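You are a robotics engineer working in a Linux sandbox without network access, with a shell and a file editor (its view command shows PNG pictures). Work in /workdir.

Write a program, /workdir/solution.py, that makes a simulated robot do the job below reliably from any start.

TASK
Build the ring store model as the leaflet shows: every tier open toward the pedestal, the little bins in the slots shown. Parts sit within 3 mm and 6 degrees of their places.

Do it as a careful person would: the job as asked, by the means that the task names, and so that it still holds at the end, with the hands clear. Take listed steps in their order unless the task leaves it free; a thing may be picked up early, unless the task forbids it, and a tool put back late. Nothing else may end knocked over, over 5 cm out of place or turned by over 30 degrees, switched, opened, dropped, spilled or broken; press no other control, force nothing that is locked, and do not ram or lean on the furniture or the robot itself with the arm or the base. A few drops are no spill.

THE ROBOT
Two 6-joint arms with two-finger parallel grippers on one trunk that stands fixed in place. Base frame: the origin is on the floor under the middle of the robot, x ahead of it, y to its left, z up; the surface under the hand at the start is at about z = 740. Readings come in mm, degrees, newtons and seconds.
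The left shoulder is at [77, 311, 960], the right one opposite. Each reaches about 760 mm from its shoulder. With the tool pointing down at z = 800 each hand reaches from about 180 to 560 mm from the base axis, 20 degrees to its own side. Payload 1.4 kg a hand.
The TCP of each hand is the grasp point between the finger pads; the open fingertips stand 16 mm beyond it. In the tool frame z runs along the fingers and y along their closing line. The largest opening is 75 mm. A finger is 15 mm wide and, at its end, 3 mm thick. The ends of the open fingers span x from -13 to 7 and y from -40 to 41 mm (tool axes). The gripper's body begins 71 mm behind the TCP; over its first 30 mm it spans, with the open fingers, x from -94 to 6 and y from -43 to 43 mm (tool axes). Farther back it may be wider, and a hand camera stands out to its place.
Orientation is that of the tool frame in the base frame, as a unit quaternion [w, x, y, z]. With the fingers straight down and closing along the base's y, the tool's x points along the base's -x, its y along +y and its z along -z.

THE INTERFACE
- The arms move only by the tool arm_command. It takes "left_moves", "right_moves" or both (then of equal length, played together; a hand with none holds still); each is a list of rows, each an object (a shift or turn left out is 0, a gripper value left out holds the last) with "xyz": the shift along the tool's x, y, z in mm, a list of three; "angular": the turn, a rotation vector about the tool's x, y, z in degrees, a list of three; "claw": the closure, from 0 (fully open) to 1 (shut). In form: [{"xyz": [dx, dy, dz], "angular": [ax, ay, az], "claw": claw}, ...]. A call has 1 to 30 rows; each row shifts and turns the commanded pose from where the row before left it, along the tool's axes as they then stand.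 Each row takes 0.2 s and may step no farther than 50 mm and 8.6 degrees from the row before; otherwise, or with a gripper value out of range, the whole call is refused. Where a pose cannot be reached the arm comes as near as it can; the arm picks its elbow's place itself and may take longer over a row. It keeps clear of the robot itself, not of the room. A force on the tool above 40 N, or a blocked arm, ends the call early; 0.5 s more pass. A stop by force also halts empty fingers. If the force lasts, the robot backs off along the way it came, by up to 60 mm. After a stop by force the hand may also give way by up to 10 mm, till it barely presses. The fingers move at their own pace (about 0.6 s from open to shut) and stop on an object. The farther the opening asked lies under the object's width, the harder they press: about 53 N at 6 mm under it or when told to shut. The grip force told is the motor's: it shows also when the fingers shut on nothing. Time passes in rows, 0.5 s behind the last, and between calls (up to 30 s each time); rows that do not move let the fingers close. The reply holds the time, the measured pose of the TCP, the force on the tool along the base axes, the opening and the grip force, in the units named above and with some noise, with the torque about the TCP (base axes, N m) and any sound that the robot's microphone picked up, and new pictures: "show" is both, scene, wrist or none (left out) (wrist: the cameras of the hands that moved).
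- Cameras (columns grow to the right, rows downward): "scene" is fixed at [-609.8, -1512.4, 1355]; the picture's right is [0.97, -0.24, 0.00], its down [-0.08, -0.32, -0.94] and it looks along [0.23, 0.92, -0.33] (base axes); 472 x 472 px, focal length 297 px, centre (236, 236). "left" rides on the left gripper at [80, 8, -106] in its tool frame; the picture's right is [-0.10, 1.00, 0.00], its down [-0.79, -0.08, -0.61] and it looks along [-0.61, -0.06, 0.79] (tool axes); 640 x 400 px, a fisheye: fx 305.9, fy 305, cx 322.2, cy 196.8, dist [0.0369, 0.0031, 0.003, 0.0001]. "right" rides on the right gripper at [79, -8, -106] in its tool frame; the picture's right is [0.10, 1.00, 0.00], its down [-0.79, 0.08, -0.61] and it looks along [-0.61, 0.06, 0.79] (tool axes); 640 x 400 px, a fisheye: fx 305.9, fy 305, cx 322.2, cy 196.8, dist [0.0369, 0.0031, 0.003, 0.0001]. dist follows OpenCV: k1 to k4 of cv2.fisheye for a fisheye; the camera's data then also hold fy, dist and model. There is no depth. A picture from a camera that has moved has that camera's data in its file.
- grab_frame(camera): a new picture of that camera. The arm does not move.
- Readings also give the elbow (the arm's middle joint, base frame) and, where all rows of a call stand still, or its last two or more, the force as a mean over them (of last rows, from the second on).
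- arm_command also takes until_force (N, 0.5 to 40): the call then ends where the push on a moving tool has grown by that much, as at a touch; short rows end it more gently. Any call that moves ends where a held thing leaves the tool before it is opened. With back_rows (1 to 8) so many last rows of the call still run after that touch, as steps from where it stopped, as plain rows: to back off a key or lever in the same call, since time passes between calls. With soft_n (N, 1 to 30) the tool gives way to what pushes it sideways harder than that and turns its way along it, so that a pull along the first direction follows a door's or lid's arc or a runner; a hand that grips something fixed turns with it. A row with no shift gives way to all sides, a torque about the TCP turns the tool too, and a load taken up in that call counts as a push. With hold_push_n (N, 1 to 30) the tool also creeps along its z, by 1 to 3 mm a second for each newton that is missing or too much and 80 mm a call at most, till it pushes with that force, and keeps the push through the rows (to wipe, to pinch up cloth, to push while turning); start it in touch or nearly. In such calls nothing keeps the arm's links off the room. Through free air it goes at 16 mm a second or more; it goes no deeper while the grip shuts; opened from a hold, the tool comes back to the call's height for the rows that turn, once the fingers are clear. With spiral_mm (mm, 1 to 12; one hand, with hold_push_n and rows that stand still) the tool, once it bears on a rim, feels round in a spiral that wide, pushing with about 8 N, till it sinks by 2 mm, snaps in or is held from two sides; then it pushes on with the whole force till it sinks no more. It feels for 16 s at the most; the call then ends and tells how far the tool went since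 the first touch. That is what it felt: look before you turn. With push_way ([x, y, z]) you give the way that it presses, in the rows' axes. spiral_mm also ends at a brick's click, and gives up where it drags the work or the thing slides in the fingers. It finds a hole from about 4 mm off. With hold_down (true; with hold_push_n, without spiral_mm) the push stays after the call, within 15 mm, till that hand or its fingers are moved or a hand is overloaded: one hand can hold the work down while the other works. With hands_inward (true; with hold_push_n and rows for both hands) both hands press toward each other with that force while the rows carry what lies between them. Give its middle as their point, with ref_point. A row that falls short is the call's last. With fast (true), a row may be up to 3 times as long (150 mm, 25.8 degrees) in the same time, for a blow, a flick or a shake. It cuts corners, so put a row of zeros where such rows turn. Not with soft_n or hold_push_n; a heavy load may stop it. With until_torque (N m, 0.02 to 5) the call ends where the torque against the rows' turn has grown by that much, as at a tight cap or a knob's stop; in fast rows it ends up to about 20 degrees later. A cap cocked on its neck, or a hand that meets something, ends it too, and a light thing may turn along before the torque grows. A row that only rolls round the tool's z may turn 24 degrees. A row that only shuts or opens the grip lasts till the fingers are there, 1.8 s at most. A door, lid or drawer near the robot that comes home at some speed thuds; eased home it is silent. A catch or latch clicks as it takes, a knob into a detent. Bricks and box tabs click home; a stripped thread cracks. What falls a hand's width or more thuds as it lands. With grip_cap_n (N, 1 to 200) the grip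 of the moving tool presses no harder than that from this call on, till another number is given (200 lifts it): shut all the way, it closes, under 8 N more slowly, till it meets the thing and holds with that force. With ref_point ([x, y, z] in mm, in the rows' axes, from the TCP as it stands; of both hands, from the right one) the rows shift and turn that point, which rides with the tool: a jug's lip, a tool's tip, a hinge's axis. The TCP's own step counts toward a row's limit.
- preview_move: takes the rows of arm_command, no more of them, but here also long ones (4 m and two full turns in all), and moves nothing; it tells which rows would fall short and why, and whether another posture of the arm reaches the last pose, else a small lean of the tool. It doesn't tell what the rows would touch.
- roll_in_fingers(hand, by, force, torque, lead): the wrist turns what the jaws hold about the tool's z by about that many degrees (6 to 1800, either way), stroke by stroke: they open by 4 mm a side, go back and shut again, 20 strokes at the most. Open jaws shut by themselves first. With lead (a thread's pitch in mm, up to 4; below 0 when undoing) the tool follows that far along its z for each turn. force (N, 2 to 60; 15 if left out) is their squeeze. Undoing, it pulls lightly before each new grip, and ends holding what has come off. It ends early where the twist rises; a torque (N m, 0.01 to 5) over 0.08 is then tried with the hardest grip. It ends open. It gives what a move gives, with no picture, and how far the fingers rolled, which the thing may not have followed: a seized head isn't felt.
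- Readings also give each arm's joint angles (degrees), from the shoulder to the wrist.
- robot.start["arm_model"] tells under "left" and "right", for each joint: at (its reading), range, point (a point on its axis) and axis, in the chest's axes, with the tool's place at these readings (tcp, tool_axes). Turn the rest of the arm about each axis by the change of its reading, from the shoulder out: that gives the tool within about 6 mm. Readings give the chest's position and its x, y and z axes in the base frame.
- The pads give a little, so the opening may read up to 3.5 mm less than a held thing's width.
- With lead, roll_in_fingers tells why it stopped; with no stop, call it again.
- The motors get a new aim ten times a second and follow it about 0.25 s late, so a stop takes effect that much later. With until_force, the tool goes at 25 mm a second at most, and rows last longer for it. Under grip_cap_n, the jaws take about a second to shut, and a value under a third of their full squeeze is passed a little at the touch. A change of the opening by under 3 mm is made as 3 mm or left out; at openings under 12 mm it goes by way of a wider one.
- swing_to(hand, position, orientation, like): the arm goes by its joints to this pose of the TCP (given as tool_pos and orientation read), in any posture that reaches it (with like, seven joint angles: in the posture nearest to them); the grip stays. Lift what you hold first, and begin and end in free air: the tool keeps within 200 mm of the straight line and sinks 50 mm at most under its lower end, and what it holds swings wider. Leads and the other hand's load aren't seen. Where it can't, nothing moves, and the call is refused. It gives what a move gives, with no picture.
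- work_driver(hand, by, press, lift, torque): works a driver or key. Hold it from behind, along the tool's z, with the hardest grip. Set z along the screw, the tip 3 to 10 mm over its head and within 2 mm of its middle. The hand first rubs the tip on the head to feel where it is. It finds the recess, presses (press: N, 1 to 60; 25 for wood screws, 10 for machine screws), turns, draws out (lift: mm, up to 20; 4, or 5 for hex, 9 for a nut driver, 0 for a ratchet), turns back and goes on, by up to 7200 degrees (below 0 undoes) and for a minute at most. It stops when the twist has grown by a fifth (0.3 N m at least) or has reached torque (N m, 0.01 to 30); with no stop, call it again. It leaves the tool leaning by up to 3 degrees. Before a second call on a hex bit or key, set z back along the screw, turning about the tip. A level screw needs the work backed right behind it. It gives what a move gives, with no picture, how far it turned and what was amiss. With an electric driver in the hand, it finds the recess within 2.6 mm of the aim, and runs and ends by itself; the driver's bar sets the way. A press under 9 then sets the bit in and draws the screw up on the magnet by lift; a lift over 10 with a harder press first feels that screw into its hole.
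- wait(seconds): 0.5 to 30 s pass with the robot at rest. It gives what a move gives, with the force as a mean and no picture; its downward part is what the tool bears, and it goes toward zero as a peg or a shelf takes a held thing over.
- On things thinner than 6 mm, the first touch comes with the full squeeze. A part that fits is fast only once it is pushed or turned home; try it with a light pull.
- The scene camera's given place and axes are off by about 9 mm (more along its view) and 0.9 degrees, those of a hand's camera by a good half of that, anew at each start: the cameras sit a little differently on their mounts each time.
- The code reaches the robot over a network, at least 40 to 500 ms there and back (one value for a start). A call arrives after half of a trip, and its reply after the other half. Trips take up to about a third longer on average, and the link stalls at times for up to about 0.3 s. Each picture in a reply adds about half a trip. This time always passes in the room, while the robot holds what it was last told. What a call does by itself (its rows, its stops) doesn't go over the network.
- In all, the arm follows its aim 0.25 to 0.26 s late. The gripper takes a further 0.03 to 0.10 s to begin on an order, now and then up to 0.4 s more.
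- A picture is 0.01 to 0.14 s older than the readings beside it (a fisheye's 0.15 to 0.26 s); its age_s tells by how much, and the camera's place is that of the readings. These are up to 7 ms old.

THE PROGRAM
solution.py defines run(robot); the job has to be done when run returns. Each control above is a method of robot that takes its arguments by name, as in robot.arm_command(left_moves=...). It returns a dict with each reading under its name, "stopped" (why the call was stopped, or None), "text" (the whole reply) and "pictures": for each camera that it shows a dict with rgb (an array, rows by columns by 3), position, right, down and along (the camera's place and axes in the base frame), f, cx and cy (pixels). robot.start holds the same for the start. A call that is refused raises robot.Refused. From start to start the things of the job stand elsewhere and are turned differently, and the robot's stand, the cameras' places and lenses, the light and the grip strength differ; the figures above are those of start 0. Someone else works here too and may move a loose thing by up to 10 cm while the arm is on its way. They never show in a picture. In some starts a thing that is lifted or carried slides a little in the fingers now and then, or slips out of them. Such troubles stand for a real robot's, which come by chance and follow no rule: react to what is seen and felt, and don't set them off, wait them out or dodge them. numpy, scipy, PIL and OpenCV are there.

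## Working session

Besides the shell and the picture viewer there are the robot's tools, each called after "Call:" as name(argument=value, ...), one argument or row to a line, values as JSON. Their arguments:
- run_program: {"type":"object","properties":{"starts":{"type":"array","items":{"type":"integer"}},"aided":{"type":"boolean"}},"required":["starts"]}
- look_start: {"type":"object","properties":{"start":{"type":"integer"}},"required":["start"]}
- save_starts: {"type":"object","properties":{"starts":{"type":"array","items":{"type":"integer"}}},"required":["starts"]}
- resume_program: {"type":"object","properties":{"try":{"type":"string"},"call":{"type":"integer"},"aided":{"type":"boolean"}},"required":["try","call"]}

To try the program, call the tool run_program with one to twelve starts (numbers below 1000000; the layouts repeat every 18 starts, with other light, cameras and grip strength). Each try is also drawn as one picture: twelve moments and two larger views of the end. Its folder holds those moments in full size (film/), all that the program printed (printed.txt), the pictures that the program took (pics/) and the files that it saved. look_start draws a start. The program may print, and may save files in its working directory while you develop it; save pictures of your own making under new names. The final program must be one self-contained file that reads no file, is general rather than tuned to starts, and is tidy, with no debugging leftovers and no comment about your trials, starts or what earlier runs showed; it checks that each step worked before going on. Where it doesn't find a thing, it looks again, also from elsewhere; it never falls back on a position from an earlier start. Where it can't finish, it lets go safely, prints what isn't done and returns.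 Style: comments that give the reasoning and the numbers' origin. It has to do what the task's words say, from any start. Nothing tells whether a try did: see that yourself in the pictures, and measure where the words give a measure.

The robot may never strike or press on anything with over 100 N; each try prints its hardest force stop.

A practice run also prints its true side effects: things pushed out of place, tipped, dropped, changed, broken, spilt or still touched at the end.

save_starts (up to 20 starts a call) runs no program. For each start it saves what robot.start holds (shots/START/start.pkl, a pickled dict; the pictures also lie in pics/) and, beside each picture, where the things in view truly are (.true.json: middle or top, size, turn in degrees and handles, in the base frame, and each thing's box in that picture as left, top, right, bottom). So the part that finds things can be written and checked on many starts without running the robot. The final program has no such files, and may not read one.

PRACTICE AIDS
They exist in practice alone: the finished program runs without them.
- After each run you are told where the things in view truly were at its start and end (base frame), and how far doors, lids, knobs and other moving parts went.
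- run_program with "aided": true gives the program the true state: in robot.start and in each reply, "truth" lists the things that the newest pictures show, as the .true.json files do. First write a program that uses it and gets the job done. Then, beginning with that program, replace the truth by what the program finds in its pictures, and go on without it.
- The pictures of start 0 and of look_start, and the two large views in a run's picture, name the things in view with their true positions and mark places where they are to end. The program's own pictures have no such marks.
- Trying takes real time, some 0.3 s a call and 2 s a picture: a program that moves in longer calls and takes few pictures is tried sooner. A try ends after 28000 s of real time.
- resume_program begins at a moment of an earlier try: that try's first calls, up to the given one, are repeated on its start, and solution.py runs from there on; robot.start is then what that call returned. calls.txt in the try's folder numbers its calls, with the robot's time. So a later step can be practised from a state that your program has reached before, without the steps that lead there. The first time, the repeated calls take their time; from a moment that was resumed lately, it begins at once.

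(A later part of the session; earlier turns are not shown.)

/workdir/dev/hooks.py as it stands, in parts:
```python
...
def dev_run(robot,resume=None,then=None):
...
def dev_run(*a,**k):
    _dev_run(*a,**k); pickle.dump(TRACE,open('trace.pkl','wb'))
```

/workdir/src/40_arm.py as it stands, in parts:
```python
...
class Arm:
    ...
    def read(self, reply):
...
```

```bash
cd /workdir && cat src/60_task.py
```

```text
# ---------------------------------------------------------------------------
# The job
# ---------------------------------------------------------------------------

# Hand poses as arguments of polar(). Between them, the two arms' survey poses show all of the table
# that is in reach, and they vary each joint enough to tell its errors from the others'.
PARK = (-50, 300, 1000, 5, 0)
SURVEY = np.array([(-50, 300, 930, 0, 35), (0, 240, 930, 0, 0), (50, 280, 930, 0, -10), (62, 400, 930, 5, -40),
                   (48, 450, 900, 5, -70), (38, 480, 940, 15, 0), (30, 440, 900, 0, 65), (15, 390, 940, 5, 20),
                   (0, 500, 950, 20, 10), (-22, 420, 940, 8, 40)])
SURVEY_CHANGES = np.array([(0, 0, 0, 0, 0), (6, -30, 35, 0, -20), (-6, -15, 20, 5, 20)])      # for further rounds
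TABLE_LOW, TABLE_HIGH = (170, -760), (820, 650)

# For each kind: the squeeze (N) that holds it unharmed, the height over its seat at which it is lined up
# without touching anything, and the height at which it has to be in line: there its pegs take hold.
Handling = namedtuple("Handling", "squeeze clear catch")
HANDLING = {"tier": Handling(20, 11, 4), "bin": Handling(8, 44, 16), "beam": Handling(25, 14, 4),
            "sign": Handling(15, 11, 4), "pedestal": Handling(15, 14, 7), "figure": Handling(15, 13, 6)}
PLAY = 1.2          # mm that a part may be out of line and still slide home
PLACED = 1.6        # mm that a bin should stand aside at most: the task allows 3, and the measure can be 1 off
ASTRAY = 4.0        # a part that is down and reads less far aside than this is held in its place by its pegs
PRESS = 3.5         # mm commanded past a seat; the arm gives 1.3 N a mm, so this presses with about 5 N
SLIDE = 20.0        # mm that a part may slide down in the fingers before it leaves them
SEATED = 2.6        # a part that is home reads under 2 mm high all round, one that rests on a peg 3.5 mm or more
CLOSE = 1.3         # a close picture must match this many times better than a distant one


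def feet_of(kind):
    return SHAPES[kind].corners[SHAPES[kind].corners[:, 2] < 0.1]


class Offset:
    """How far a part is off a goal: the mean `shift` and `height` of its underside, and the most of either."""

    def __init__(self, kind, goal, pose):
        E = inverse(goal) @ pose
        E = E @ rot(2, wrap(yaw_of(E), SYMMETRY.get(kind, 360)) - yaw_of(E))
        moved = apply(E, feet_of(kind)) - feet_of(kind)
        self.shift, self.height = goal[:2, :2] @ moved[:, :2].mean(0), moved[:, 2].mean()
        self.aside, self.highest = np.linalg.norm(moved[:, :2], axis=1).max(), moved[:, 2].max()
        self.distance, self.turn = np.linalg.norm(self.shift), np.linalg.norm(to_vector(E)[3:])


class Fitting:
    """Sets a held part into its place. Each picture shows both it and the model, so the arm's errors cancel."""

    def __init__(self, builder, arm, place):
        self.builder, self.arm, self.place, self.site = builder, arm, place, np.eye(4)
        self.kind, self.handling = arm.load.kind, HANDLING[arm.load.kind]
        # The first look is from so high that the part is clear even if it has slid or swung on the way.
        droop = -apply(inverse(arm.held) @ arm.swung(), feet_of(self.kind))[:, 2].min()
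        height = min(self.handling.clear + 20, 50) + max(SLIDE, droop)
        self.measure(builder.hover(arm, place @ inverse(arm.held), height))

    def goal(self, aside, height):
        return shift(*aside, height) @ self.site @ self.place

    def measure(self, picture):
        builder, arm = self.builder, self.arm
        builder.check_grip(arm)
        if not builder.sight_load(picture, builder.items(arm.load, move=self.site)):
            raise Setback(f"the {self.kind} does not show in the fingers")
        self.site = builder.sight_site(picture, self.place, [(arm.load.shape, picture.hand @ arm.held)], self.site)
        return Offset(self.kind, self.site @ self.place, picture.hand @ arm.held)

    def line_up(self, hand, rise, within):
        self.arm.line_up(hand, rise, within, apply(self.arm.held, feet_of(self.kind)))
        return self.measure(self.arm.command([self.arm.aim], look=True))

    def onto_pegs(self):
        """Pegs do not guide a part that is out of line, so it only goes down when the picture says that it will fit."""
        arm, (_, clear, catch) = self.arm, self.handling
        misses = waits = 0
        for attempt in range(40):
            # In case the pictures mislead, each miss moves the aim on along a sunflower's spiral.
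            aside = 0.5 * np.sqrt(misses) * rot(2, 137.5 * misses)[:2, 0]
            q = arm.sunk(arm.joints_for(self.goal(aside, catch) @ inverse(arm.held)), catch - clear)
            off = self.line_up(arm.hand_at(q), 14 if attempt else 20, 0.8 * PLAY)
            landing = arm.hand_at(arm.sunk(arm.links, off.height - catch)) @ arm.held
            if Offset(self.kind, self.goal(aside, catch), landing).aside > PLAY * (1.1 + waits / 6):
                waits += 1
                continue
            off = self.measure(arm.sink(off.height + PRESS, look=True))
            if off.highest > SEATED and off.aside < 2 * PLAY:       # in line, but friction has taken up the press
                off = self.measure(arm.sink(min(off.height, 4) + PRESS / 2, look=True))
            # A view can overstate the height; after several misses, the look from above has to decide.
            if off.highest < SEATED + min(misses, 5) / 4 and off.aside < ASTRAY:
                return True
            misses, waits = misses + 1, 0
            arm.follow([arm.sunk(arm.links, off.height - clear - 10)], 4)
        return False

    def into_tier(self):
        """A bin comes straight down between the posts; it is checked while its rim is still above them."""
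        arm, (_, clear, catch) = self.arm, self.handling
        aside = np.zeros(2)
        for attempt in range(12):
            above = self.line_up(self.goal(aside, clear) @ inverse(arm.held), 14, PLAY)
            if np.linalg.norm(above.shift - aside) > 2 * PLAY * (1 + attempt / 6):
                continue
            off = self.measure(arm.lower(above.height - catch, look=True))
            if off.distance < PLACED + attempt / 7:
                # A pressed bin jumps aside when let go. With its rim past the posts' tops, 8 mm up, it can drop.
                off = self.measure(arm.lower(off.height + 0.5, look=True))
                if off.highest < 6 and off.distance < PLACED + attempt / 7:
                    return True
            aside += 0.6 * (above.shift - off.shift - aside)        # the next try allows for its drift on the way down
            arm.lift(clear + 10 - off.height)
        return False


@contextmanager
def mending(*worse):
    """Reports a setback, and goes on after the block."""
    try:
        yield
    except (Setback, *worse) as setback:
        print(f"Setback: {setback}.")


class Builder:
    """Builds the model; `things` is all that is known to be on the table, the base first."""

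    def __init__(self, robot):
        self.arms = [Arm(robot, name) for name in SIDES]
        self.things, self.steps = [], []
        self.base = self.planner = None

    def items(self, *but, move=np.eye(4)):
        return [(thing.shape, move @ thing.pose) for thing in self.things if thing not in but]

    def count(self, part):
        return sum(thing.part == part for thing in self.things)

    # --- Moving about ---

    def travel(self, arm, q, **options):
        """Takes an arm, with what it holds, to these joint readings; the other one first gets out of the way."""
        for other in self.arms:
            if other is not arm:
                self.park(other)
        return self.go(arm, q, **options)

    def go(self, arm, q, opening=None, look=False):
        balls = hand_balls(round(arm.width if opening is None else opening))
        if arm.load:
            holds = np.array([arm.held, arm.held @ shift(0, 0, -SLIDE / 2), arm.swung()])
            points = apply(holds, arm.load.shape.points[::len(arm.load.shape.points) // 60]).reshape(-1, 3)
            balls = np.vstack([balls, np.c_[points, np.full((len(points), 2), 3)]])
        room = Room([thing for thing in self.things if thing is not arm.load])
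        return arm.follow(route(arm, q, balls, room), opening=opening, look=look)

    def park(self, arm):
        q = arm.joints_for(polar(arm.side, *PARK))
        if np.abs(arm.q - q).max() > 10:
            self.go(arm, q)

    def hover(self, arm, hand, height, **options):
        """Goes to a height over a hand pose and takes a picture."""
        return self.travel(arm, arm.column(hand, height, 4)[-1], look=True, **options)

    # --- Looking ---

    def look_round(self, change):
        pictures = []
        for arm in self.arms:
            for pose in SURVEY + change:
                with mending():
                    pictures.append(arm.follow([arm.joints_for(polar(arm.side, *pose))], look=True))
            arm.follow([arm.joints_for(polar(arm.side, *PARK))])
        return pictures

    def survey(self):
        """Calibrates the arms on the base, reads the bin plan and finds the parts."""
        for arm in self.arms:
            arm.swing(arm.joints_for(polar(arm.side, *PARK)))
        pictures, sightings = [], []
        for change in SURVEY_CHANGES:
            new = self.look_round(change)
            pictures += new
            fingers = min(calibrate_eye(arm, [p for p in pictures if p.arm is arm]) for arm in self.arms)
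            sightings += filter(None, map(sight_base, new))
            plan = read_bin_plan(sightings)
            seen = min(sum(sighting.picture.arm is arm for sighting in sightings) for arm in self.arms)
            if fingers > 0.55 and seen > 1 and plan is not None:
                break
        else:
            raise Failed("the cameras do not show the base with its bin plan")
        self.base = Thing("base", levelled(max(sightings, key=lambda s: s.count).pose, PLATE_Z), sightings)
        self.things.append(self.base)
        calibrate(self.arms, self.things, pictures)
        self.steps = leaflet_steps(plan)
        y = self.base.pose[1, 3]
        self.things += find(["leaflet"], 1, pictures, self.things, (540, y - 120), (900, y + 120))
        self.take_stock(sum(self.steps, []), pictures)

    def take_stock(self, places, pictures):
        """Finds a part for each place. The coloured ones come first: once known, they cannot be taken for grey ones."""
        needed = {kind: sum(place.kind == kind for place in places)
                  for kind in ("bin", "beam", "figure", "tier", "sign", "pedestal")}
        mirages = []
        for wider in (0, 20, 20):       # a faint part only turns up among many guesses
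            old = len(self.things)
            for kind, count in needed.items():
                if lacking := count - self.count(kind):
                    found = find([kind], count + wider, pictures, self.things + mirages, TABLE_LOW, TABLE_HIGH)
                    self.things += found[:lacking]
            if len(self.things) > old:
                calibrate(self.arms, self.things, pictures)
            self.planner = Planner(self.arms, self.things, [Thing(p.kind, self.base.pose @ p.pose) for p in places])
            # From afar, clutter can pass for a part; the one that is missed in its stead would be in the way.
            for thing in self.things[old:]:
                doubtful = len(thing.sightings) < 3 or thing.match < 1.5 * LOOKS[thing.kind].least
                if doubtful and not self.confirm(thing):
                    self.things.remove(thing)
                    mirages.append(thing)
        for kind, count in needed.items():
            while self.count(kind) < count and self.seek(kind):
                pass

    def pictures_of(self, point, count, **options):
        for arm, q in self.planner.views(point, count, **options):
            with mending():
                yield self.travel(arm, q, opening=OPEN, look=True)

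    def confirm(self, thing):
        """Whether a close look, from one side or another, shows a thing where it is thought to be."""
        with mending():
            return any(self.sight(picture, thing, 8) for picture in self.pictures_of(thing.pose[:3, 3], 3))
        return True

    def seek(self, part, near=None):
        """Looks all over the table for one more part. One that was lost `near` a point may also have fallen."""
        points = [(point, 2) for point in grid((300, -600), (660, 600), 170, TABLE_Z)]
        kinds, levels = [part], [TABLE_Z]
        if near is not None:
            points = [(np.r_[near[:2], TABLE_Z], 4)] + sorted(points, key=lambda p: np.linalg.norm(p[0] - near))
            kinds, levels = KINDS[part], [TABLE_Z, PLATE_Z]

        def best(pictures, point, reach):
            found = pictures and find(kinds, 1, pictures, self.things, point[:2] - reach, point[:2] + reach, levels)
            return found[0] if found else None

        for point, count in points:
            pictures = list(self.pictures_of(point, count))
            # From above, a part is easily taken for one that lies another way; slanting views tell them apart.
            if thing := best(pictures, point, 160):
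                point = thing.pose[:3, 3]
                thing = best([*pictures, *self.pictures_of(point, 3, distance=130, pitch=30)], point, 50)
            if thing and len(thing.sightings) > 1 and thing.match > CLOSE * LOOKS[thing.kind].least:
                self.things.append(thing)
                return thing
        return None

    def seek_base(self):
        """Looks for the base again; whatever stands on it has moved along."""
        built = [thing for thing in self.things if thing.place]
        items = [(thing.shape, inverse(self.base.pose) @ thing.pose) for thing in built]
        sightings = [sight_base(picture, items) for picture in self.pictures_of(self.base.pose[:3, 3], 4, distance=230)]
        if best := max(filter(None, sightings), key=lambda sighting: sighting.count, default=None):
            move = levelled(best.pose, PLATE_Z) @ inverse(self.base.pose)
            for thing in [self.base] + built + self.planner.model:
                thing.pose = move @ thing.pose
        self.base.lost = False

    def sight(self, picture, thing, off):
        """Corrects a loose thing's pose from a close picture, if that shows it within `off` mm of where it was."""
        # A wide search can be led off by a like part nearby, so a narrow one competes.
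        tries = [(0, 2.5), (0, off)] + [(180, off)] * (thing.kind == "tier" and off > 5)
        fits = [(Sighting(picture, thing.kind, thing.pose @ rot(2, turn), self.items(thing), span), turn)
                for turn, span in tries]
        best, turn = max(fits, key=lambda fit: fit[0].match)
        if best.match < CLOSE * LOOKS[thing.kind].least:
            return False
        thing.pose = best.pose
        if turn:
            raise Setback("a tier stands the other way round")
        return True

    def expect(self, picture, thing, off):
        thing.lost = not self.sight(picture, thing, off)
        if thing.lost:
            raise Setback(f"a {thing.part} is not where it was")

    def sight_load(self, picture, others):
        """Corrects the held part's pose in the hand, where it may have slid. Returns whether it shows."""
        arm, hand = picture.arm, picture.hand
        kind, shape, least = arm.load.kind, arm.load.shape, LOOKS[arm.load.kind].least

        def fitted(pose, trust):
            pose = track(picture, [(shape, pose)], others, hand, (2, 1, 2, 0.7, 2, 0.7), (3, 2, 2)).move @ pose
            return trust * match(picture, kind, pose, others), pose

        # Fit upon fit can creep along the line of sight, so the earlier ones compete as the start.
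        arm.holds.append(arm.held)
        start = max(arm.holds[::1 + len(arm.holds) // 6] + [arm.held],
                    key=lambda held: match(picture, kind, hand @ held, others))
        fits = [fitted(hand @ start, 1.05)]
        slid = [shift(x, 0, z) @ start for z, x in product((0, SLIDE / 2, SLIDE), (0, SLIDE / 2, -SLIDE / 2))]
        for n, held in enumerate(slid[:1] + [arm.swung(share) for share in (0.4, 0.7, 1)] + slid[1:]):
            pose = hand @ held
            move = search(picture, [(shape, pose)], others, hand, (6, 2, 6, 0, 9, 0), (1, 1, 1, 1, 1.5, 1))[0]
            fits.append(fitted(move @ pose, 0.9 if n else 1))
            best, pose = max(fits, key=lambda fit: fit[0])
            if best > CLOSE * least:
                break
        if best > least:
            arm.held = inverse(hand) @ pose
        return best > least

    def sight_site(self, picture, goal, others, site=np.eye(4)):
        """How the model as built so far lies in this picture, as a move from where it is thought to be."""
        def built(move):
            return [(thing.shape, move @ thing.pose) for thing in self.things if thing.place or thing is self.base]

        fits = []
        for span in (6, 15):
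            spans, steps = (span, span, 2 * (span // 3), 0, 0, 0), (1.2, 1.2, 2, 1, 1, 1)
            move = search(picture, built(site), others, site @ goal, spans, steps)[0] @ site
            move = track(picture, built(move), others, move @ goal, (3, 3, 3, 0.5, 0.5, 0.5), (4, 3, 2)).move @ move
            fits.append((Edges(picture, built(move), others).match("grey"), move))
            if fits[-1][0] > 0.45:
                break
        # Right fits match by 0.43 or more, those that are far off by under 0.2.
        best, move = max(fits, key=lambda fit: fit[0])
        if best < 0.33:
            self.base.lost = True
            raise Setback("the model does not show where it was")
        return move

    # --- Picking and placing ---

    def pick(self, arm, thing, grasp):
        allowance = np.zeros(3)
        for attempt in range(4):
            self.expect(self.hover(arm, thing.pose @ grasp.pick, HOVER, opening=grasp.entry), thing, 8)
            goal = shift(*allowance) @ thing.pose @ grasp.pick
            arm.line_up(raised(goal, LOW_HOVER), HOVER - LOW_HOVER, 1.5)
            picture = arm.lower((arm.hand - goal)[2, 3], look=True)
            self.sight(picture, thing, 4)       # from down here, a neighbour may hide the part
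            miss = (thing.pose @ grasp.pick - picture.hand)[:3, 3]
            if np.linalg.norm(miss) < 4 + attempt / 2:
                break
            allowance = (allowance + miss / 2).clip(-3, 3)      # part of a miss comes again the next time
        else:
            raise Setback(f"the fingers do not get round the {thing.part}")
        arm.grip(grasp.aim, grip_cap_n=HANDLING[thing.part].squeeze)
        # The pads give by up to 3.5 mm; a bin's walls meet tapered fingers wider apart the less deep they stand.
        if abs(arm.width - grasp.width) > (4.2 if thing.kind == thing.part and not grasp.aim else 7):
            arm.grip(grasp.entry)
            raise Setback(f"the fingers did not get hold of the {thing.part}")
        # Closing fingers centre the part between them, and turn it into line.
        arm.load, arm.grasp, arm.holds = thing, grasp, []
        arm.held = inverse(picture.hand) @ thing.pose @ grasp.pick @ inverse(grasp.hand)
        arm.held[1, 3] = inverse(grasp.hand)[1, 3]
        arm.lift(25)
        self.check_grip(arm)

    def check_grip(self, arm):
        """Fingers that have got to their aim are empty."""
        if abs(arm.width - arm.grasp.aim) < 1.3:
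            thing, arm.load = arm.load, None
            thing.pose, thing.lost = levelled(arm.hand @ arm.held, TABLE_Z), True
            raise Setback(f"the {thing.part} has slipped out of the fingers")

    def release(self, arm):
        """Lets go, and looks at the part from above."""
        # With the press taken off the shoulder, the hand does not drop when the fingers open.
        arm.command([arm.aim - SHOULDER * (arm.aim - arm.q - arm.sag)])
        arm.load.pose, arm.load = arm.hand @ arm.held, None
        arm.grip(arm.grasp.entry)
        return arm.lift(45, look=True)

    def set_down(self, arm, spot):
        thing = arm.load
        picture = self.hover(arm, spot @ inverse(arm.held), 30 + SLIDE)
        self.check_grip(arm)
        self.sight_load(picture, self.items(thing))
        arm.line_up(raised(spot, 10) @ inverse(arm.held), 30, 3)
        arm.lower((arm.hand @ arm.held - spot)[2, 3] + PRESS)
        picture = self.release(arm)
        thing.pose = levelled(thing.pose, TABLE_Z)
        self.expect(picture, thing, 10)

    def sits(self, picture, thing, goal, site, tries):
        """Whether a part that has been let go sits in its place; if it does not, its pose is corrected."""
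        site = self.sight_site(picture, goal, [thing.item], site)
        place, others = site @ goal, self.items(thing, move=site)
        sighting = Sighting(picture, thing.kind, place, others, 5)
        thing.lost = sighting.match < LOOKS[thing.kind].least
        if thing.lost:
            raise Setback(f"the {thing.kind} is not where it was put")
        off = Offset(thing.kind, place, sighting.pose)
        # From up here, heights are less sure than with the part in the fingers, the small bin's least of all.
        good = off.highest < (5 if thing.kind == "bin" else SEATED + 0.6) and off.distance < ASTRAY and off.turn < 4
        if good and thing.kind == "bin":
            # No pegs hold a bin. Now that it is known to stand on the rails, the picture tells twice as well where.
            pose = place @ levelled(inverse(place) @ sighting.pose, 0)
            pose = track(picture, [(thing.shape, pose)], others, pose, (3, 3, 0.3, 0.2, 0.2, 4), (5, 3, 2)).move @ pose
            good = Offset(thing.kind, place, pose).distance < PLACED + 0.3 * (tries - 1)
        thing.pose = goal if good else inverse(site) @ sighting.pose
        return good

    def carry(self, move):
        arm, thing = move.arm, move.thing
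        turn = RESTS[thing.kind].pose @ inverse(RESTS[move.kind].pose)
        self.pick(arm, thing, move.grasp)
        arm.held, arm.origin, thing.kind = arm.held @ turn, thing.pose @ turn, move.kind
        if move.place is None:
            thing.failed, thing.moves = [], thing.moves + 1
            return self.set_down(arm, move.goal)
        for tries in (1, 2, 3):
            fitting = Fitting(self, arm, move.goal)
            if not (fitting.into_tier() if thing.kind == "bin" else fitting.onto_pegs()):
                break
            if self.sits(self.release(arm), thing, move.goal, fitting.site, tries):
                thing.place = move.place
                return
            self.pick(arm, thing, move.grasp)
        raise Setback(f"the {move.place} does not go home")

    def empty(self, arm):
        """Takes a hand clear, and sets down on the table what it holds."""
        for _ in range(4):
            with mending():
                arm.lift(HOVER / 2)
                if self.base.lost:
                    self.seek_base()
                if arm.load:
                    self.check_grip(arm)
                    self.set_down(arm, self.planner.refuge(arm))
                return
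        raise Failed(f"the {arm.name} hand does not get clear")

    def attempt(self, move):
        """Carries out a move. After a setback the hand is empty again and all is where it is thought to be."""
        with mending():
            return self.carry(move)
        move.thing.failed.append((move.arm, move.grasp))
        # A thing that keeps going wrong may not be what it seemed.
        move.thing.lost |= len(move.thing.failed) % 2 == 0
        self.empty(move.arm)
        self.find_lost()

    def find_lost(self):
        for thing in [thing for thing in self.things if thing.lost]:
            near, thing.lost = thing.pose[:3, 3], False
            # Where a thing has gone wrong again and again, clutter may have passed for it. Is there another?
            if len(thing.failed) == 4 and self.seek(thing.part, near):
                self.things.remove(thing)
            elif near[2] < PLATE_Z - 4 or not self.confirm(thing):      # a search would miss it up on the model
                self.things.remove(thing)
                found = self.seek(thing.part, near)
                if not found:
                    raise Failed(f"a {thing.part} is nowhere to be found on the table")
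                if gap(found.pose, thing.pose) < 20:
                    found.failed = thing.failed

    def missing(self, places):
        return [place for place in places if not any(thing.place == place.name for thing in self.things)]

    def next_move(self, part, places):
        """A fallen part is stood up at once, before the growing model can get in the way."""
        loose = [thing for thing in self.things if thing.loose]
        for thing in loose:
            if thing.kind != thing.part and (move := self.planner.righting(thing)).cost < np.inf:
                return move
        standing = [thing for thing in loose if thing.kind == part]
        goals = {place.name: self.base.pose @ place.pose for place in places}
        if standing and (move := self.planner.building(standing, goals)).cost < np.inf:
            return move
        return None

    def build(self):
        for _ in range(6):
            if move := self.planner.rescue():
                self.attempt(move)
            else:
                break
        for step in filter(None, self.steps):
            part = step[0].kind
            for _ in range(12 + 4 * len(step)):
                if not self.missing(step):
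                    break
                if move := self.next_move(part, self.missing(step)):
                    self.attempt(move)
                elif not self.seek(part):
                    raise Failed(f"there is no {part} that a hand can take and set in")
            if self.missing(step):
                raise Failed(f"a {part} could not be set in")
        for arm in self.arms:
            self.park(arm)

    def let_go(self):
        """Leaves the hands empty and clear; a part that has no better place is lowered till it touches."""
        for arm in self.arms:
            with mending(Failed):
                self.empty(arm)
            with mending():
                if arm.load:
                    arm.follow(arm.column(arm.hand, TABLE_Z - (arm.hand @ arm.held)[2, 3], 8)[1:], 8, until_force=12)
            with mending():
                if arm.load:
                    self.release(arm)
                self.park(arm)


def run(robot):
    builder = Builder(robot)
    try:
        builder.survey()
        builder.build()
    except (Failed, Setback, robot.Refused) as trouble:
        print(f"Stopped: {trouble}.")
        with mending(robot.Refused):
            builder.let_go()
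    missing = [place.name for step in builder.steps for place in builder.missing(step)]
    if builder.steps and not missing:
        print("The ring store is built.")
    else:
        print(f"Not done: {', '.join(missing) or 'the whole model'}.")
```

```bash
cd /workdir && ls runs | tail -12 && ls runs/047_start72/st | sort -n | tail -8 && grep -n "== call" runs/047_start72/log.txt | tail -8 && cat > solution.py <<'EOF'
exec(open('/workdir/dev/hooks.py').read())
def run(robot): dev_run(robot, resume='/workdir/runs/047_start72/st/540.pkl')
EOF
```

```text
045_start65
045_start66
045_start67
046_start64
046_start65
046_start66
047_start68
047_start69
047_start70
047_start71
047_start72
047_start73
701.pkl
724.pkl
748.pkl
771.pkl
794.pkl
813.pkl
825.pkl
850.pkl
353:== call 701 real 1207 beam [317. 439.  60.] Lw9y35p30 cost 1.4 -> beam 
360:== call 724 real 1244 beam [318. 441.  60.] Lw9y18p45 cost 2.2 -> beam 
367:== call 748 real 1282 beam [321. 438.  60.] Lw9y35p25 cost 3.5 -> beam 
374:== call 771 real 1318 beam [321. 440.  60.] Lw9y35p45 cost 3.7 -> beam 
381:== call 794 real 1356 beam [350. 438.  45.] Lw9y18p40 cost 4.0 -> beam 
391:== call 813 real 1380 beam [354. 443.  46.] Lw9y0p0 cost 3.2 -> [350. 440.  60.] 
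397:== call 825 real 1391 beam [347. 439.  60.] Lw9y35p30 cost 1.3 -> beam 
404:== call 850 real 1430 beam [318. 440.  60.] Lw9y18p40 cost 2.0 -> beam 
```

```bash
cd /workdir && cat src/40_arm.py && cat src/55_plan.py
```

```text
# ---------------------------------------------------------------------------
# The arms
# ---------------------------------------------------------------------------

# Link lengths and joint ranges are those of robot.start["arm_model"]; its third joint is fixed.
SIDES = {"left": 1, "right": -1}
UPPER_ARM, FOREARM, FOREARM_BEND = 264.0, np.hypot(245, 60), np.arctan2(60, 245) / RAD
JOINT_LOW = np.array([-148, -88, 2, -88, 2, -118.0])
JOINT_HIGH = np.array([173, 118, 175, 88, 178, 118.0])
LEAST_BEND = 11     # degrees; the elbow is only stretched so far where nothing else reaches
WRIST_TO_TCP = np.array([44, 0, 166.3])
# The cameras' given places and axes on the hands, as shift and rotation vector.
CAMERA_MOUNTS = {"left": from_vector([79.39, 8.05, -106.06, -28.47, -31.33, 91.73]),
                 "right": from_vector([79.48, -7.88, -107.52, -30.59, -27.7, 81.06])}
OPEN = 75.0
# Degrees by which friction keeps each joint behind its command (measured in free air).
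FRICTION_LAG = np.array([0.3, 1.2, 0.75, 0.65, 0.57, 0.6])
RUN_IN = np.array([0.6, 1.2, 1.2, 1.2, 0.8, 0.8])       # degrees of travel after which a joint slides steadily
SHOULDER = np.eye(6)[1]
PADS = shift(-2, 0, 8)      # about the middle of where the pads touch a part
SWING = 28.0                # degrees that a part held 30 mm or more off its middle may swing down in the fingers
HAND_BODY = Shape([box(-102, 13, -63, 63, -95, -54)], spacing=50)      # covers all that the hand hides of a picture


def arm_frames(side, q):
    """Poses of the elbow, the wrist and the tool at these joint angles (or at each of a stack)."""
    q = np.moveaxis(q, -1, 0)
    shoulder = shift(60, 300 * side, 960) @ rot(2, -side * q[0]) @ shift(20, 0, 0) @ rot(1, q[1])
    elbow = shoulder @ shift(0, 0, UPPER_ARM) @ rot(1, q[2] - 90)
    wrist = elbow @ shift(245, 0, 60) @ rot(1, q[3])
    flange = wrist @ shift(74, 0, 0) @ rot(2, side * (q[4] - 90)) @ rot(0, -side * q[5]) @ rot(1, 90)
    return elbow, wrist, flange @ shift(*WRIST_TO_TCP)


def tool_pose(side, q):
    return arm_frames(side, q)[2]


def joint_angles(side, T):
    """Joint angles (elbow up) for one tool pose or a stack of them; NaN out of reach."""
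    R = T[..., :3, :3]
    x, y, z = np.moveaxis(T[..., :3, 3] - R @ WRIST_TO_TCP - [60, 300 * side, 960], -1, 0)
    turn = np.arctan2(y, x)
    c, s = np.cos(turn), np.sin(turn)

    def in_arm_plane(v):
        return c * v[..., 0] + s * v[..., 1], c * v[..., 1] - s * v[..., 0], v[..., 2]

    (zx, zy, zz), (_, yy, _), (_, xy, _) = (in_arm_plane(R[..., :, k]) for k in (2, 1, 0))
    dip, swing, roll = np.arctan2(-zz, zx), np.arcsin(np.clip(zy, -1, 1)), np.arctan2(xy, yy)
    out, up = np.hypot(x, y) - 20 - 74 * np.cos(dip), z + 74 * np.sin(dip)
    span = np.hypot(out, up)
    with np.errstate(invalid="ignore"):
        elbow = np.arccos((UPPER_ARM ** 2 + FOREARM ** 2 - span ** 2) / (2 * UPPER_ARM * FOREARM))
        rise = np.arccos((UPPER_ARM ** 2 + span ** 2 - FOREARM ** 2) / (2 * UPPER_ARM * span))
    q1, q2 = 90 - (np.arctan2(up, out) + rise) / RAD, 180 - elbow / RAD + FOREARM_BEND
    return np.stack([-side * turn / RAD, q1, q2, dip / RAD - q1 - q2 + 90, 90 + side * swing / RAD,
                     -side * roll / RAD], -1)


def joint_room(q, bend=20):
    """Degrees left to the nearest joint limit; the stretched elbow counts as one, `bend` degrees early."""
    room = np.minimum(q - JOINT_LOW, JOINT_HIGH - q).min(-1)
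    return np.nan_to_num(np.minimum(room, q[..., 2] - FOREARM_BEND - bend), nan=-99)


def hand_down(yaw, pitch=0.0, roll=0.0):
    """Fingers down, the camera on the side opposite to yaw; a pitch swings the camera down."""
    return rot(2, yaw) @ rot(1, -pitch) @ rot(0, roll) @ rot(1, 180)


class Setback(Exception):
    """A step went wrong in a way that another try may mend."""


class Failed(Exception):
    """The job cannot be finished."""


class Arm:
    """One arm, with a model of where its hand truly is.

    `errors` holds the joints' zero offsets (6), the share of a joint's lag behind
    its command that the link lags again (6), the camera's mount (6) and the
    shoulder's seat (6). `eye` is the camera's pose as seen from the fingers.
    """

    def __init__(self, robot, name):
        self.robot, self.name, self.side = robot, name, SIDES[name]
        self.errors = np.zeros(24)
        self.eye = CAMERA_MOUNTS[name]
        self.sag = np.zeros(6)      # the part of each joint's lag that is the same both ways
        self.doubt = 4.0            # the variance of that, relative to a single reading's
        self.way = np.ones(6)       # the direction in which each joint ended the last run-in
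        self.load = self.grasp = self.held = None       # the thing in the fingers, and its pose in the hand's frame
        self.holds = []             # that pose as it has been seen so far
        self.origin = None          # where on the table that thing came from
        self.read(robot.start)
        self.aim = self.q.copy()

    def read(self, reply):
        # Joint angles come in tenths of a degree; the tool's place, in tenths of a mm, refines them.
        q = np.delete(np.array(reply[self.name + "_joint angles"], float), 2)
        place = tool_pose(self.side, q)[:3, 3]
        J = np.array([tool_pose(self.side, q + 0.01 * e)[:3, 3] - place for e in np.eye(6)]).T / 0.01
        miss = reply[self.name + "_tool_pos"] - place
        self.q = q + J.T @ np.linalg.solve(J @ J.T + 4 * np.eye(3), miss)
        self.width = reply[self.name + "_gripper_width"]
        self.force = np.array(reply[self.name + "_contact_force"])
        self.reply = reply

    def seat(self, errors):
        middle = shift(60, 300 * self.side, 920)
        return middle @ from_vector(errors[18:]) @ inverse(middle)

    def camera_pose(self, q, lag, errors):
        tool = tool_pose(self.side, q + errors[:6] + errors[6:12] * lag)
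        return self.seat(errors) @ tool @ CAMERA_MOUNTS[self.name] @ from_vector(errors[12:18])

    def hand_at(self, q):
        return self.camera_pose(q, 0, self.errors) @ inverse(self.eye)

    @property
    def links(self):
        """The joint readings that would put the links where they are if no joint lagged."""
        return self.q + self.errors[6:12] * (self.aim - self.q)

    @property
    def hand(self):
        return self.hand_at(self.links)

    def swung(self, share=1.0):
        """The held part's pose in the hand if its weight were to turn it about the pads."""
        held = inverse(PADS) @ self.held
        lever = np.cross(apply(held, self.load.shape.centre), -self.hand[2, :3])[1]
        return PADS @ rot(1, share * SWING * np.clip(lever / 30, -1, 1)) @ held

    def joints_for(self, hand):
        """Readings at which the hand truly has this pose (or each of a stack)."""
        mount = CAMERA_MOUNTS[self.name] @ from_vector(self.errors[12:18])
        tool = inverse(self.seat(self.errors)) @ hand @ self.eye @ inverse(mount)
        return joint_angles(self.side, tool) - self.errors[:6]

    def command(self, aims, opening=None, look=False, **options):
        """Sends the arm through these joint aims, a row each; `look` takes a picture at the end."""
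        aims, rows, last = np.clip(aims, JOINT_LOW + 0.2, JOINT_HIGH - 0.2), [], tool_pose(self.side, self.aim)
        for aim in aims:
            pose = tool_pose(self.side, aim)
            step = to_vector(inverse(last) @ pose)
            rows.append({"xyz": step[:3].tolist(), "angular": step[3:].tolist()})
            last = pose
        if opening is not None:
            rows[0]["claw"] = float(np.clip(1 - opening / OPEN, 0, 1))
        # A picture is up to 0.26 s old, so the arm first stands still for two rows.
        rows += [{"xyz": [0, 0, 0]}] * 2 * look
        for i in range(0, len(rows), 30):
            if look and i + 30 >= len(rows):
                options["show"] = "wrist"
            self.read(self.robot.arm_command(**{self.name + "_moves": rows[i:i + 30]}, **options))
            if self.reply["stopped"] or "out of reach" in self.reply["text"]:
                why = self.reply["stopped"] or "a pose was out of reach"
                self.swing(self.q)
                raise Setback(f"the {self.name} arm fell short: {why}")
        self.aim = aims[-1]
        return Picture(self) if look else None

    def swing(self, q):
        """Rows count from the commanded pose, which is not known at the start or after a stop; a swing sets it."""
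        T = tool_pose(self.side, q)
        x, y, z, w = Rotation.from_matrix(T[:3, :3]).as_quat()
        self.aim = q.copy()
        self.read(self.robot.swing_to(hand=self.name, position=T[:3, 3].tolist(), orientation=[w, x, y, z],
                                      like=np.insert(self.q, 2, 0).tolist()))

    def grip(self, opening, **options):
        return self.command([self.aim], opening, **options)

    def lead(self, way):
        """How far ahead of each link its joint must be commanded to keep it moving this way."""
        return (self.sag + way * FRICTION_LAG) * (1 - self.errors[6:12])

    def leading(self, path, pace):
        """Aims along a path of joint readings at `pace` mm a row, each joint's command leading by its lag."""
        aims, q, aim = [], self.links, self.aim
        for goal in path:
            step = np.abs(goal - q)
            reach = np.linalg.norm(tool_pose(self.side, goal)[:3, 3] - tool_pose(self.side, q)[:3, 3])
            count = int(np.ceil(max(reach / pace, step.sum() / (0.25 * pace + 1), step.max() / (0.12 * pace + 1), 1)))
            lead = np.where(step > 0.03, self.lead(np.sign(goal - q)), aim - q)
            aims += [q + (goal - q) * (k + 1) / count + lead for k in range(count)]
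            q, aim = goal, aims[-1]
        return aims

    def follow(self, path, pace=40.0, **options):
        self.doubt += np.abs(path[-1] - self.q).max() / 8       # the sag changes with the posture
        return self.command(self.split(self.leading(path, pace)), **options)

    def split(self, aims):
        """Adds aims wherever a row would pass the limits of 50 mm and 8.6 degrees."""
        out, last = [], self.aim
        for aim in aims:
            step = to_vector(inverse(tool_pose(self.side, last)) @ tool_pose(self.side, aim))
            count = int(max(np.linalg.norm(step[:3]) / 46, np.linalg.norm(step[3:]) / 8)) + 1
            out += [last + (aim - last) * (k + 1) / count for k in range(count)]
            last = aim
        return out

    def sunk(self, q, depth):
        """Joint readings at which the shoulder alone has taken the hand down by so many mm."""
        return q + SHOULDER * depth / (self.hand_at(q) - self.hand_at(q + SHOULDER))[2, 3]

    def column(self, hand, rise, step):
        """Joint readings from a hand pose straight up; where the arm's reach ends, the shoulder alone goes on."""
        heights, step = np.linspace(0, rise, int(np.ceil(abs(rise) / step)) + 1, retstep=True)
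        path = self.joints_for(np.array([raised(hand, height) for height in heights]))
        if joint_room(path[0], LEAST_BEND) < -8:
            raise Setback(f"the {self.name} arm does not reach there")
        straight = np.logical_and.accumulate(joint_room(path) > 0).sum()
        for i in range(max(straight, 1), len(path)):
            path[i] = self.sunk(path[i - 1], -step)
        return path

    def lift(self, rise, **options):
        return self.follow(self.column(self.hand, rise, 8)[1:], 8, **options)

    def run_in(self, goal, rise):
        """Comes down to a pose from `rise` mm above it.

        Friction makes a joint's resting place depend on the side it came from, so every
        joint is first taken back far enough to arrive the way it will go on further down.
        """
        path = self.column(goal, rise, 4)[::-1]
        travel = path[-1] - path[0]
        onward = np.nan_to_num(self.joints_for(raised(goal, -30)) - path[-1])
        self.way = np.where(np.abs(onward) > 0.25, np.sign(onward), self.way)
        self.way[1] = 1     # the shoulder always arrives sinking, so that going back lifts the hand
        back = self.way * np.maximum(RUN_IN - self.way * travel, 0)
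        path -= back * np.linspace(1, -0.5, len(path)).clip(0)[:, None]
        aims = self.leading([path[0]], 15.0)[:-1] + [path[0] + self.lead(-self.way)] * 2
        aims += list(path + self.lead(self.way))
        self.command(self.split(aims + aims[-1:] * 4))      # the joints creep on for about a second
        # They also stick and slip, so that one reading of their lag counts only in part.
        gain = self.doubt / (self.doubt + 1)
        self.sag += gain * (self.aim - self.q - self.sag - self.way * FRICTION_LAG)
        self.doubt = gain + 0.12

    def line_up(self, goal, rise, within, points=np.zeros((1, 3))):
        """Runs in to a pose in free air until the readings put these points of the hand within so many mm sideways."""
        for attempt in range(10):
            self.run_in(goal, 14 if attempt else rise)
            high = self.hand[2, 3] - goal[2, 3]
            misses = apply(self.hand_at(self.sunk(self.links, high)), points) - apply(goal, points)
            if np.linalg.norm(misses[:, :2], axis=1).max() < within * (1 + attempt / 10) and abs(high) < 4:
                return

    def go_on(self, step, rows, **options):
        """Moves the joints on from a run-in. They keep their lead, so those that stand still are not jolted."""
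        return self.command(self.split([self.aim + step * (k + 1) / rows for k in range(rows)]), **options)

    def lower(self, depth, **options):
        """Goes straight down from a run-in, as nearly as the shoulder can without turning back."""
        step = self.joints_for(raised(self.hand, -depth)) - self.links
        step[1] = max(step[1], 0)
        step *= depth / (self.hand - self.hand_at(self.links + step))[2, 3]
        return self.go_on(step, int(depth / 5) + 1, **options)

    def sink(self, depth, **options):
        """Goes down from a run-in by the shoulder alone: along an arc, but one that friction cannot alter."""
        return self.go_on(self.sunk(self.links, depth) - self.links, int(depth / 3) + 1, **options)


# ---------------------------------------------------------------------------
# Planning: which arm takes a part, how, and by which way
# ---------------------------------------------------------------------------

HOVER = 60.0        # height from which the hand looks at a part before it comes down
LOW_HOVER = 32.0    # the least such height, at which the fingertips just clear the part
BIN_RISE = 58.0     # a bin has to come in over its tier's studs

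# `hand` is the hand's pose in the part's frame. The fingers come down in the pose `pick` at the opening `entry`
# and meet the part at `width` on their way to `aim`: they either shut on it or spread against a bin's walls.
Grasp = namedtuple("Grasp", "hand pick entry width aim cost balls")


# Where a fallen part can be pinched: the closing line, the width, and x, y and z of points in its upright frame.
< truncated lines 288-404 >
                (i0, j0), (i1, j1) = cells.min(0), cells.max(0) + 1
                xy = self.low + cell * np.moveaxis(np.mgrid[i0:i1, j0:j1], 0, -1)
                up, free = planes[faces, 2], -xy @ planes[faces, :2].T - planes[faces, 3]
                z = (free + 0.5 * cell * np.sqrt(np.abs(1 - up * up))) / np.where(np.abs(up) < 1e-4, 1e-4, up)
                top, bottom = z[..., up > -1e-4].min(-1), z[..., up <= -1e-4].max(-1)
                tops[i0:i1, j0:j1] = np.maximum(tops[i0:i1, j0:j1], np.where(top > bottom, top, 0))
        self.across = np.zeros((*self.size, len(self.LEVELS)), np.float32)
        for k, level in enumerate(self.LEVELS[:-1]):
            open_air = np.uint8(tops <= level + 0.5)
            self.across[..., k + 1] = cv2.distanceTransform(open_air, cv2.DIST_L2, 5).clip(0, 999) * cell

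    @classmethod
    def about(cls, things, pose):
        """A finer one for the reach of a hand round one place."""
        near = [thing for thing in things if gap(thing.pose, pose) < 300 + thing.shape.radius]
        return cls(near, pose[:2, 3] - 300, pose[:2, 3] + 300, 2.0)

    def cells(self, points):
        return np.rint((points[..., :2] - self.low) / self.cell).astype(int).clip(0, self.size - 1)

    def distance(self, points):
        i, j = np.moveaxis(self.cells(points), -1, 0)
        above = (points[..., 2:].astype(np.float32) - self.LEVELS).clip(0)
        return np.sqrt((self.across[i, j] ** 2 + above ** 2).min(-1))


def body_distance(points):
    """Distance to the robot's own cross beam, shoulders and mast, at the size at which its controller avoids them."""
    x, y, z = np.moveaxis(points, -1, 0)
    beam = np.linalg.norm(np.stack([x - 165, np.abs(y) - 505, z - 868]).clip(0), axis=0)
    shoulders = np.hypot((np.hypot(x - 60, np.abs(y) - 300) - 65).clip(0), (z - 980).clip(0))
    return np.minimum(np.minimum(beam, shoulders), np.hypot(x, y) - 70)


def leeway(arm, q, balls, room):
    """For joint angles: the least room that any ball has, as a multiple of what it must have."""
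    def placed(T):
        return (balls[..., :3] @ T[..., :3, :3].swapaxes(-1, -2)) + T[..., None, :3, 3]

    true = placed(arm.hand_at(q))
    body = np.minimum(body_distance(true), body_distance(placed(tool_pose(arm.side, q))))
    return np.minimum((room.distance(true) - balls[..., 3]) / balls[..., 4], (body - balls[..., 3]) / 5).min(-1)


def rate(arm, hands, balls, rise, room):
    """Cost of each hand pose (by part pose and grasp): 0 is easy, infinite is impossible."""
    q = np.stack([arm.joints_for(hands), arm.joints_for(shift(0, 0, rise) @ hands)])
    slack, reached = joint_room(q).min(0), joint_room(q, LEAST_BEND).min(0) > 1
    costs = np.where(reached, (1 - slack / 25).clip(0) ** 2 + 4 * (slack < 1), np.inf)
    i, j = np.nonzero(reached)
    if room is not None and len(i):
        free = leeway(arm, q[0, i, j], balls[j], room)
        costs[i, j] += np.where(free > 1, 1.5 * (1 - (free - 1) / 3).clip(0) ** 2, np.inf)
    return costs


def polar(side, turn, radius, z, pitch, twist):
    """A hand pose about the shoulder's axis; a turn above 0 swings it toward the robot's middle."""
    return shift(60, 300 * side, z) @ rot(2, -side * turn) @ shift(radius, 0, 0) @ hand_down(-side * twist, pitch)


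def route(arm, goal, balls, room):
    """Corners of a way to the goal's joint readings: straight up, across by the joints and straight down."""
    ups = [arm.column(arm.hand_at(q), 200, 25) for q in (arm.links, goal)]
    # Drawn in to this posture, the hand and what it holds pass over the finished model.
    drawn_in = arm.joints_for(polar(arm.side, 0, 330, 1010, 5, 0))[1:4]
    # On the way the hand trails and cuts corners, so it needs more room than at rest.
    balls = np.c_[balls[:, :4], np.full(len(balls), 22)]

    @lru_cache(maxsize=None)
    def free(a, b):
        count = int(np.abs(np.subtract(a, b)).max() / 1.5) + 2
        return leeway(arm, np.linspace(a, b, count), balls, room).min()

    ways = []
    for i, j in product((0, 1, 2, 4, 6, 8), repeat=2):
        a, b = ups[0][i], ups[1][j]
        over_a, over_b = (np.r_[q[0], drawn_in, q[4:]] for q in (a, b))
        for corners in ([a, b], [a, over_a, b], [a, over_b, b], [a, over_a, over_b, b]):
            length = 25 * (i + j) + 5 * np.linalg.norm(np.diff(corners, axis=0), axis=1).sum() + 30 * len(corners)
            ways.append((length, i, j, list(map(tuple, corners))))
    best = 0.25, None
    for _, i, j, corners in sorted(ways):
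        room_left = min(free(a, b) for a, b in zip(corners, corners[1:]))
        if room_left > best[0] + 0.05:
            best = room_left, [*ups[0][1:i + 1], *np.repeat(corners, 2, 0)[:-1], *ups[1][j::-1]]
        if room_left > 1:
            break
    if best[1] is None:
        raise Setback(f"no free way for the {arm.name} arm")
    return best[1]


# A move leaves a thing at `goal` as this `kind`; `place` names a place on the model, or is None on the table.
Move = namedtuple("Move", "cost thing arm grasp goal kind place")


def cheapest(moves):
    return min(moves, key=lambda move: move.cost)


class Planner:
    """Chooses the next move. `things` is everything on the table, built or loose; `model` is what will stand."""

    def __init__(self, arms, things, model):
        self.arms, self.things, self.model = arms, things, model
        # The table's edges are not measured; it is there wherever the kit lay.
        corners = np.vstack([apply(t.pose, t.shape.corners)[:, :2] for t in things if t.kind != "leaflet"])
        self.table = ConvexHull(corners).equations

    def without(self, *some):
        return [thing for thing in self.things if thing not in some]

    def options(self, grasps, poses, room, picking=False, rise=LOW_HOVER):
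        """Costs by pose, arm and grasp."""
        hands = np.array([grasp.pick if picking else grasp.hand for grasp in grasps])
        balls = np.array([grasp.balls for grasp in grasps])
        blocks = np.array_split(poses, 1 + len(poses) * len(grasps) // (1000 if room else 20000))      # to spare memory
        return np.vstack([np.stack([rate(arm, block[:, None] @ hands, balls, rise, room) for arm in self.arms], 1)
                          for block in blocks])

    def picks(self, thing, among=None):
        """Costs of picking a thing up, by arm and grasp; grasps like one that has failed cost more."""
        room, grasps = Room.about(among or self.without(thing), thing.pose), grasps_of(thing.kind)
        costs = self.options(grasps, thing.pose[None], room, True)[0] + [grasp.cost for grasp in grasps]
        for arm, failed in thing.failed:
            turns = [np.linalg.norm(grasp.hand[:3, :3] - failed.hand[:3, :3]) for grasp in grasps]
            costs[self.arms.index(arm)] += 1.5 * (1 - np.array(turns) / 0.5).clip(0)
        return costs

    def building(self, loose, goals):
        """The best move toward having one of the loose things at one of the goals (poses by the place's name)."""
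        kind, ends = loose[0].kind, []
        for place, goal in goals.items():
            poses = goal @ rot(2, np.arange(0, 360, max(SYMMETRY.get(kind, 360), 15)))
            rise = BIN_RISE if kind == "bin" else LOW_HOVER
            costs = self.options(grasps_of(kind), poses, Room.about(self.things, goal), rise=rise)
            # A camera that looks straight down on a bin or the beam cannot tell its height.
            least_pitch = {"bin": -7, "beam": 5}.get(kind, -90)
            costs += [2.5 * (-grasp.hand[2, 0] < np.sin(least_pitch * RAD)) for grasp in grasps_of(kind)]
            if kind == "beam":      # held off its middle, it can swing down onto the towers
                costs += [abs(grasp.hand[0, 3]) / 50 for grasp in grasps_of(kind)]
            ends.append((costs.min(0), poses[costs.argmin(0)], kind, place))
        return self.best_move(loose, ends)

    def righting(self, thing):
        """The best move toward standing a fallen thing up.

        The hand can tip it by about a quarter turn at a time; set down with a lean, it falls the rest of the way.
        """
        room, grasps, ends = Room(self.without(thing) + self.model, cell=3.0), grasps_of(thing.kind), []
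        lying = RESTS[thing.kind].pose
        for kind in KINDS[thing.part]:
            tilt, tip = tilt_of(RESTS[kind].pose), RESTS[kind].pose @ inverse(lying)
            if tilt > tilt_of(lying) - 45:
                continue
            spots = self.spots(kind, room, 50)
            for angle in np.linspace(0, LEAN[thing.part], 3):
                lean = from_vector(np.r_[0, 0, 0, angle * unit(np.cross(tip[:3, 2], UP))])
                lean = raised(lean, -apply(lean, SHAPES[kind].corners)[:, 2].min())
                hands, shape = [lean @ tip @ grasp.hand for grasp in grasps], SHAPES[kind].placed(lean)
                some = [g for g, hand in enumerate(hands)
                        if abs(hand[2, 1]) < 0.2 and tilt_of(hand) > 115 and clear_of(shape, hand, grasps[g].entry)]
                costs = np.full((len(spots), 2, len(grasps)), np.inf)
                if some:
                    costs[..., some] = self.options([grasps[g] for g in some], spots @ lean @ tip, room)
                    costs += np.linalg.norm(spots[:, :2, 3] - thing.pose[:2, 3], axis=1)[:, None, None] / 600
                    ends.append((costs.min(0) + angle / 15 + tilt / 30, spots[costs.argmin(0)] @ lean, kind, None))
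        return self.best_move([thing], ends)

    def best_move(self, loose, ends):
        """Each of the `ends` has the costs and poses of setting a thing there (by arm and grasp), kind and place."""
        picks, moves = {thing: self.picks(thing) for thing in loose}, []
        for thing, (costs, poses, kind, place) in product(loose, ends):
            a, g = np.unravel_index((picks[thing] + costs).argmin(), costs.shape)
            moves.append(Move(picks[thing][a, g] + costs[a, g], thing, self.arms[a], grasps_of(thing.kind)[g],
                              poses[a, g], kind, place))
        best = cheapest(moves)
        if best.cost > 2.5:
            onward = np.min([end[0] for end in ends], 0)
            easiest = sorted(loose, key=lambda thing: picks[thing].min())[:3]
            best = cheapest([best] + [self.relay(thing, picks[thing], onward) for thing in easiest])
        if best.cost == np.inf:
            best = cheapest([best] + [move for thing in loose for move in self.clearing(thing)])
        return best

    def clearing(self, thing):
        """Moves that take a loose neighbour out of the hand's way to the thing."""
        for other in self.without(thing):
            if other.loose and gap(other.pose, thing.pose) < 170 + other.shape.radius:
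                if self.picks(thing, self.without(thing, other)).min() < np.inf:
                    yield self.relay(other, self.picks(other), 0, thing)

    def rescue(self):
        """A move for a loose thing that the growing model would put out of the hands' reach, if there is one."""
        fixed = [thing for thing in self.things if not thing.loose]
        for thing in self.without(*fixed):
            if gap(thing.pose, fixed[0].pose) < 350 and self.picks(thing, fixed + self.model).min() > 4:
                move = self.relay(thing, self.picks(thing), 0)
                if move.cost < np.inf:
                    return move
        return None

    def spots(self, kind, room, step=30):
        """Poses on the table with 25 mm of room all round."""
        shape, points = SHAPES[kind], grid((230, -640), (620, 600), step, TABLE_Z)
        turns = rot(2, np.arange(0, SYMMETRY.get(kind, 360), 15))
        poses = (np.array([shift(*point) for point in points])[:, None] @ turns).reshape(-1, 4, 4)
        outline = apply(poses, shape.corners[ConvexHull(shape.corners[:, :2]).vertices])
        inner = apply(poses, shape.points[::len(shape.points) // 25])
        i, j = np.moveaxis(room.cells(np.concatenate([outline, inner], 1)), -1, 0)
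        on_table = (outline[..., :2] @ self.table[:, :2].T + self.table[:, 2]).max((1, 2)) < 0
        return poses[on_table & (room.across[i, j, 1].min(1) > 25)]

    def relay(self, thing, picks, onward, shunned=None):
        """A move to a spot on the table from which the thing can be taken in a better way."""
        room, grasps = Room(self.without(thing) + self.model, cell=3.0), grasps_of(thing.kind)
        poses = self.spots(thing.kind, room, 30 if thing.kind == thing.part else 60)
        if shunned:
            poses = poses[np.linalg.norm(poses[:, :2, 3] - shunned.pose[:2, 3], axis=1) > 200 + thing.shape.radius]
        onward = onward + np.array([grasp.cost for grasp in grasps])
        extra = 1 + thing.moves / 2 + np.linalg.norm(poses[:, :2, 3] - thing.pose[:2, 3], axis=1) / 600
        # Reach alone is quick to rate; only the best spots are then checked for room.
        for check in (None, room):
            costs = self.options(grasps, poses, check)
            # Where no spot serves at once, one that can be taken in many ways leads on to another.
            variety = 12 - 4 * np.isfinite(costs).mean((1, 2))
            total = (costs + picks).min((1, 2)) + np.minimum((costs + onward).min((1, 2)), variety) + extra
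            best = np.argsort(total)[:120]
            poses, costs, total, extra = poses[best], costs[best], total[best], extra[best]
        a, g = np.unravel_index((costs[0] + picks).argmin(), picks.shape)
        return Move(total[0], thing, self.arms[a], grasps[g], poses[0], thing.kind, None)

    def refuge(self, arm):
        """A spot to set down what an arm holds; as the last choice, the one that it came from."""
        room = Room(self.without(arm.load) + self.model, cell=3.0)
        poses = self.spots(arm.load.kind, room)
        costs = rate(arm, poses[:, None] @ inverse(arm.held), arm.grasp.balls[None], LOW_HOVER, room)[:, 0]
        costs += np.linalg.norm(poses[:, :2, 3] - arm.hand[:2, 3], axis=1) / 600
        return poses[costs.argmin()] if np.isfinite(costs).any() else arm.origin

    def views(self, point, count, distance=170, pitch=0):
        """Up to `count` empty arms and joint readings that show a point from different sides, at about this pitch."""
        arms = [arm for arm in self.arms if not arm.load]
        yaws, pitches = np.array(list(product(range(0, 360, 20), (-15, 0, 15, 30, 45)))).T
        hands = shift(*point) @ hand_down(yaws, pitches) @ shift(-10, 0, -distance)
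        balls = hand_balls(OPEN) + [0, 0, 0, 15, 0]
        room = Room(self.things)
        costs = np.array([rate(arm, hands[:, None], balls[None], 0, room)[:, 0] for arm in arms])
        costs += np.abs(pitches - pitch) / 45
        for _ in range(count):
            a, i = np.unravel_index(costs.argmin(), costs.shape)
            if costs[a, i] < np.inf:
                yield arms[a], arms[a].joints_for(hands[i])
            costs += 3 * (1 - np.abs(wrap(yaws - yaws[i])) / 100).clip(0)
```

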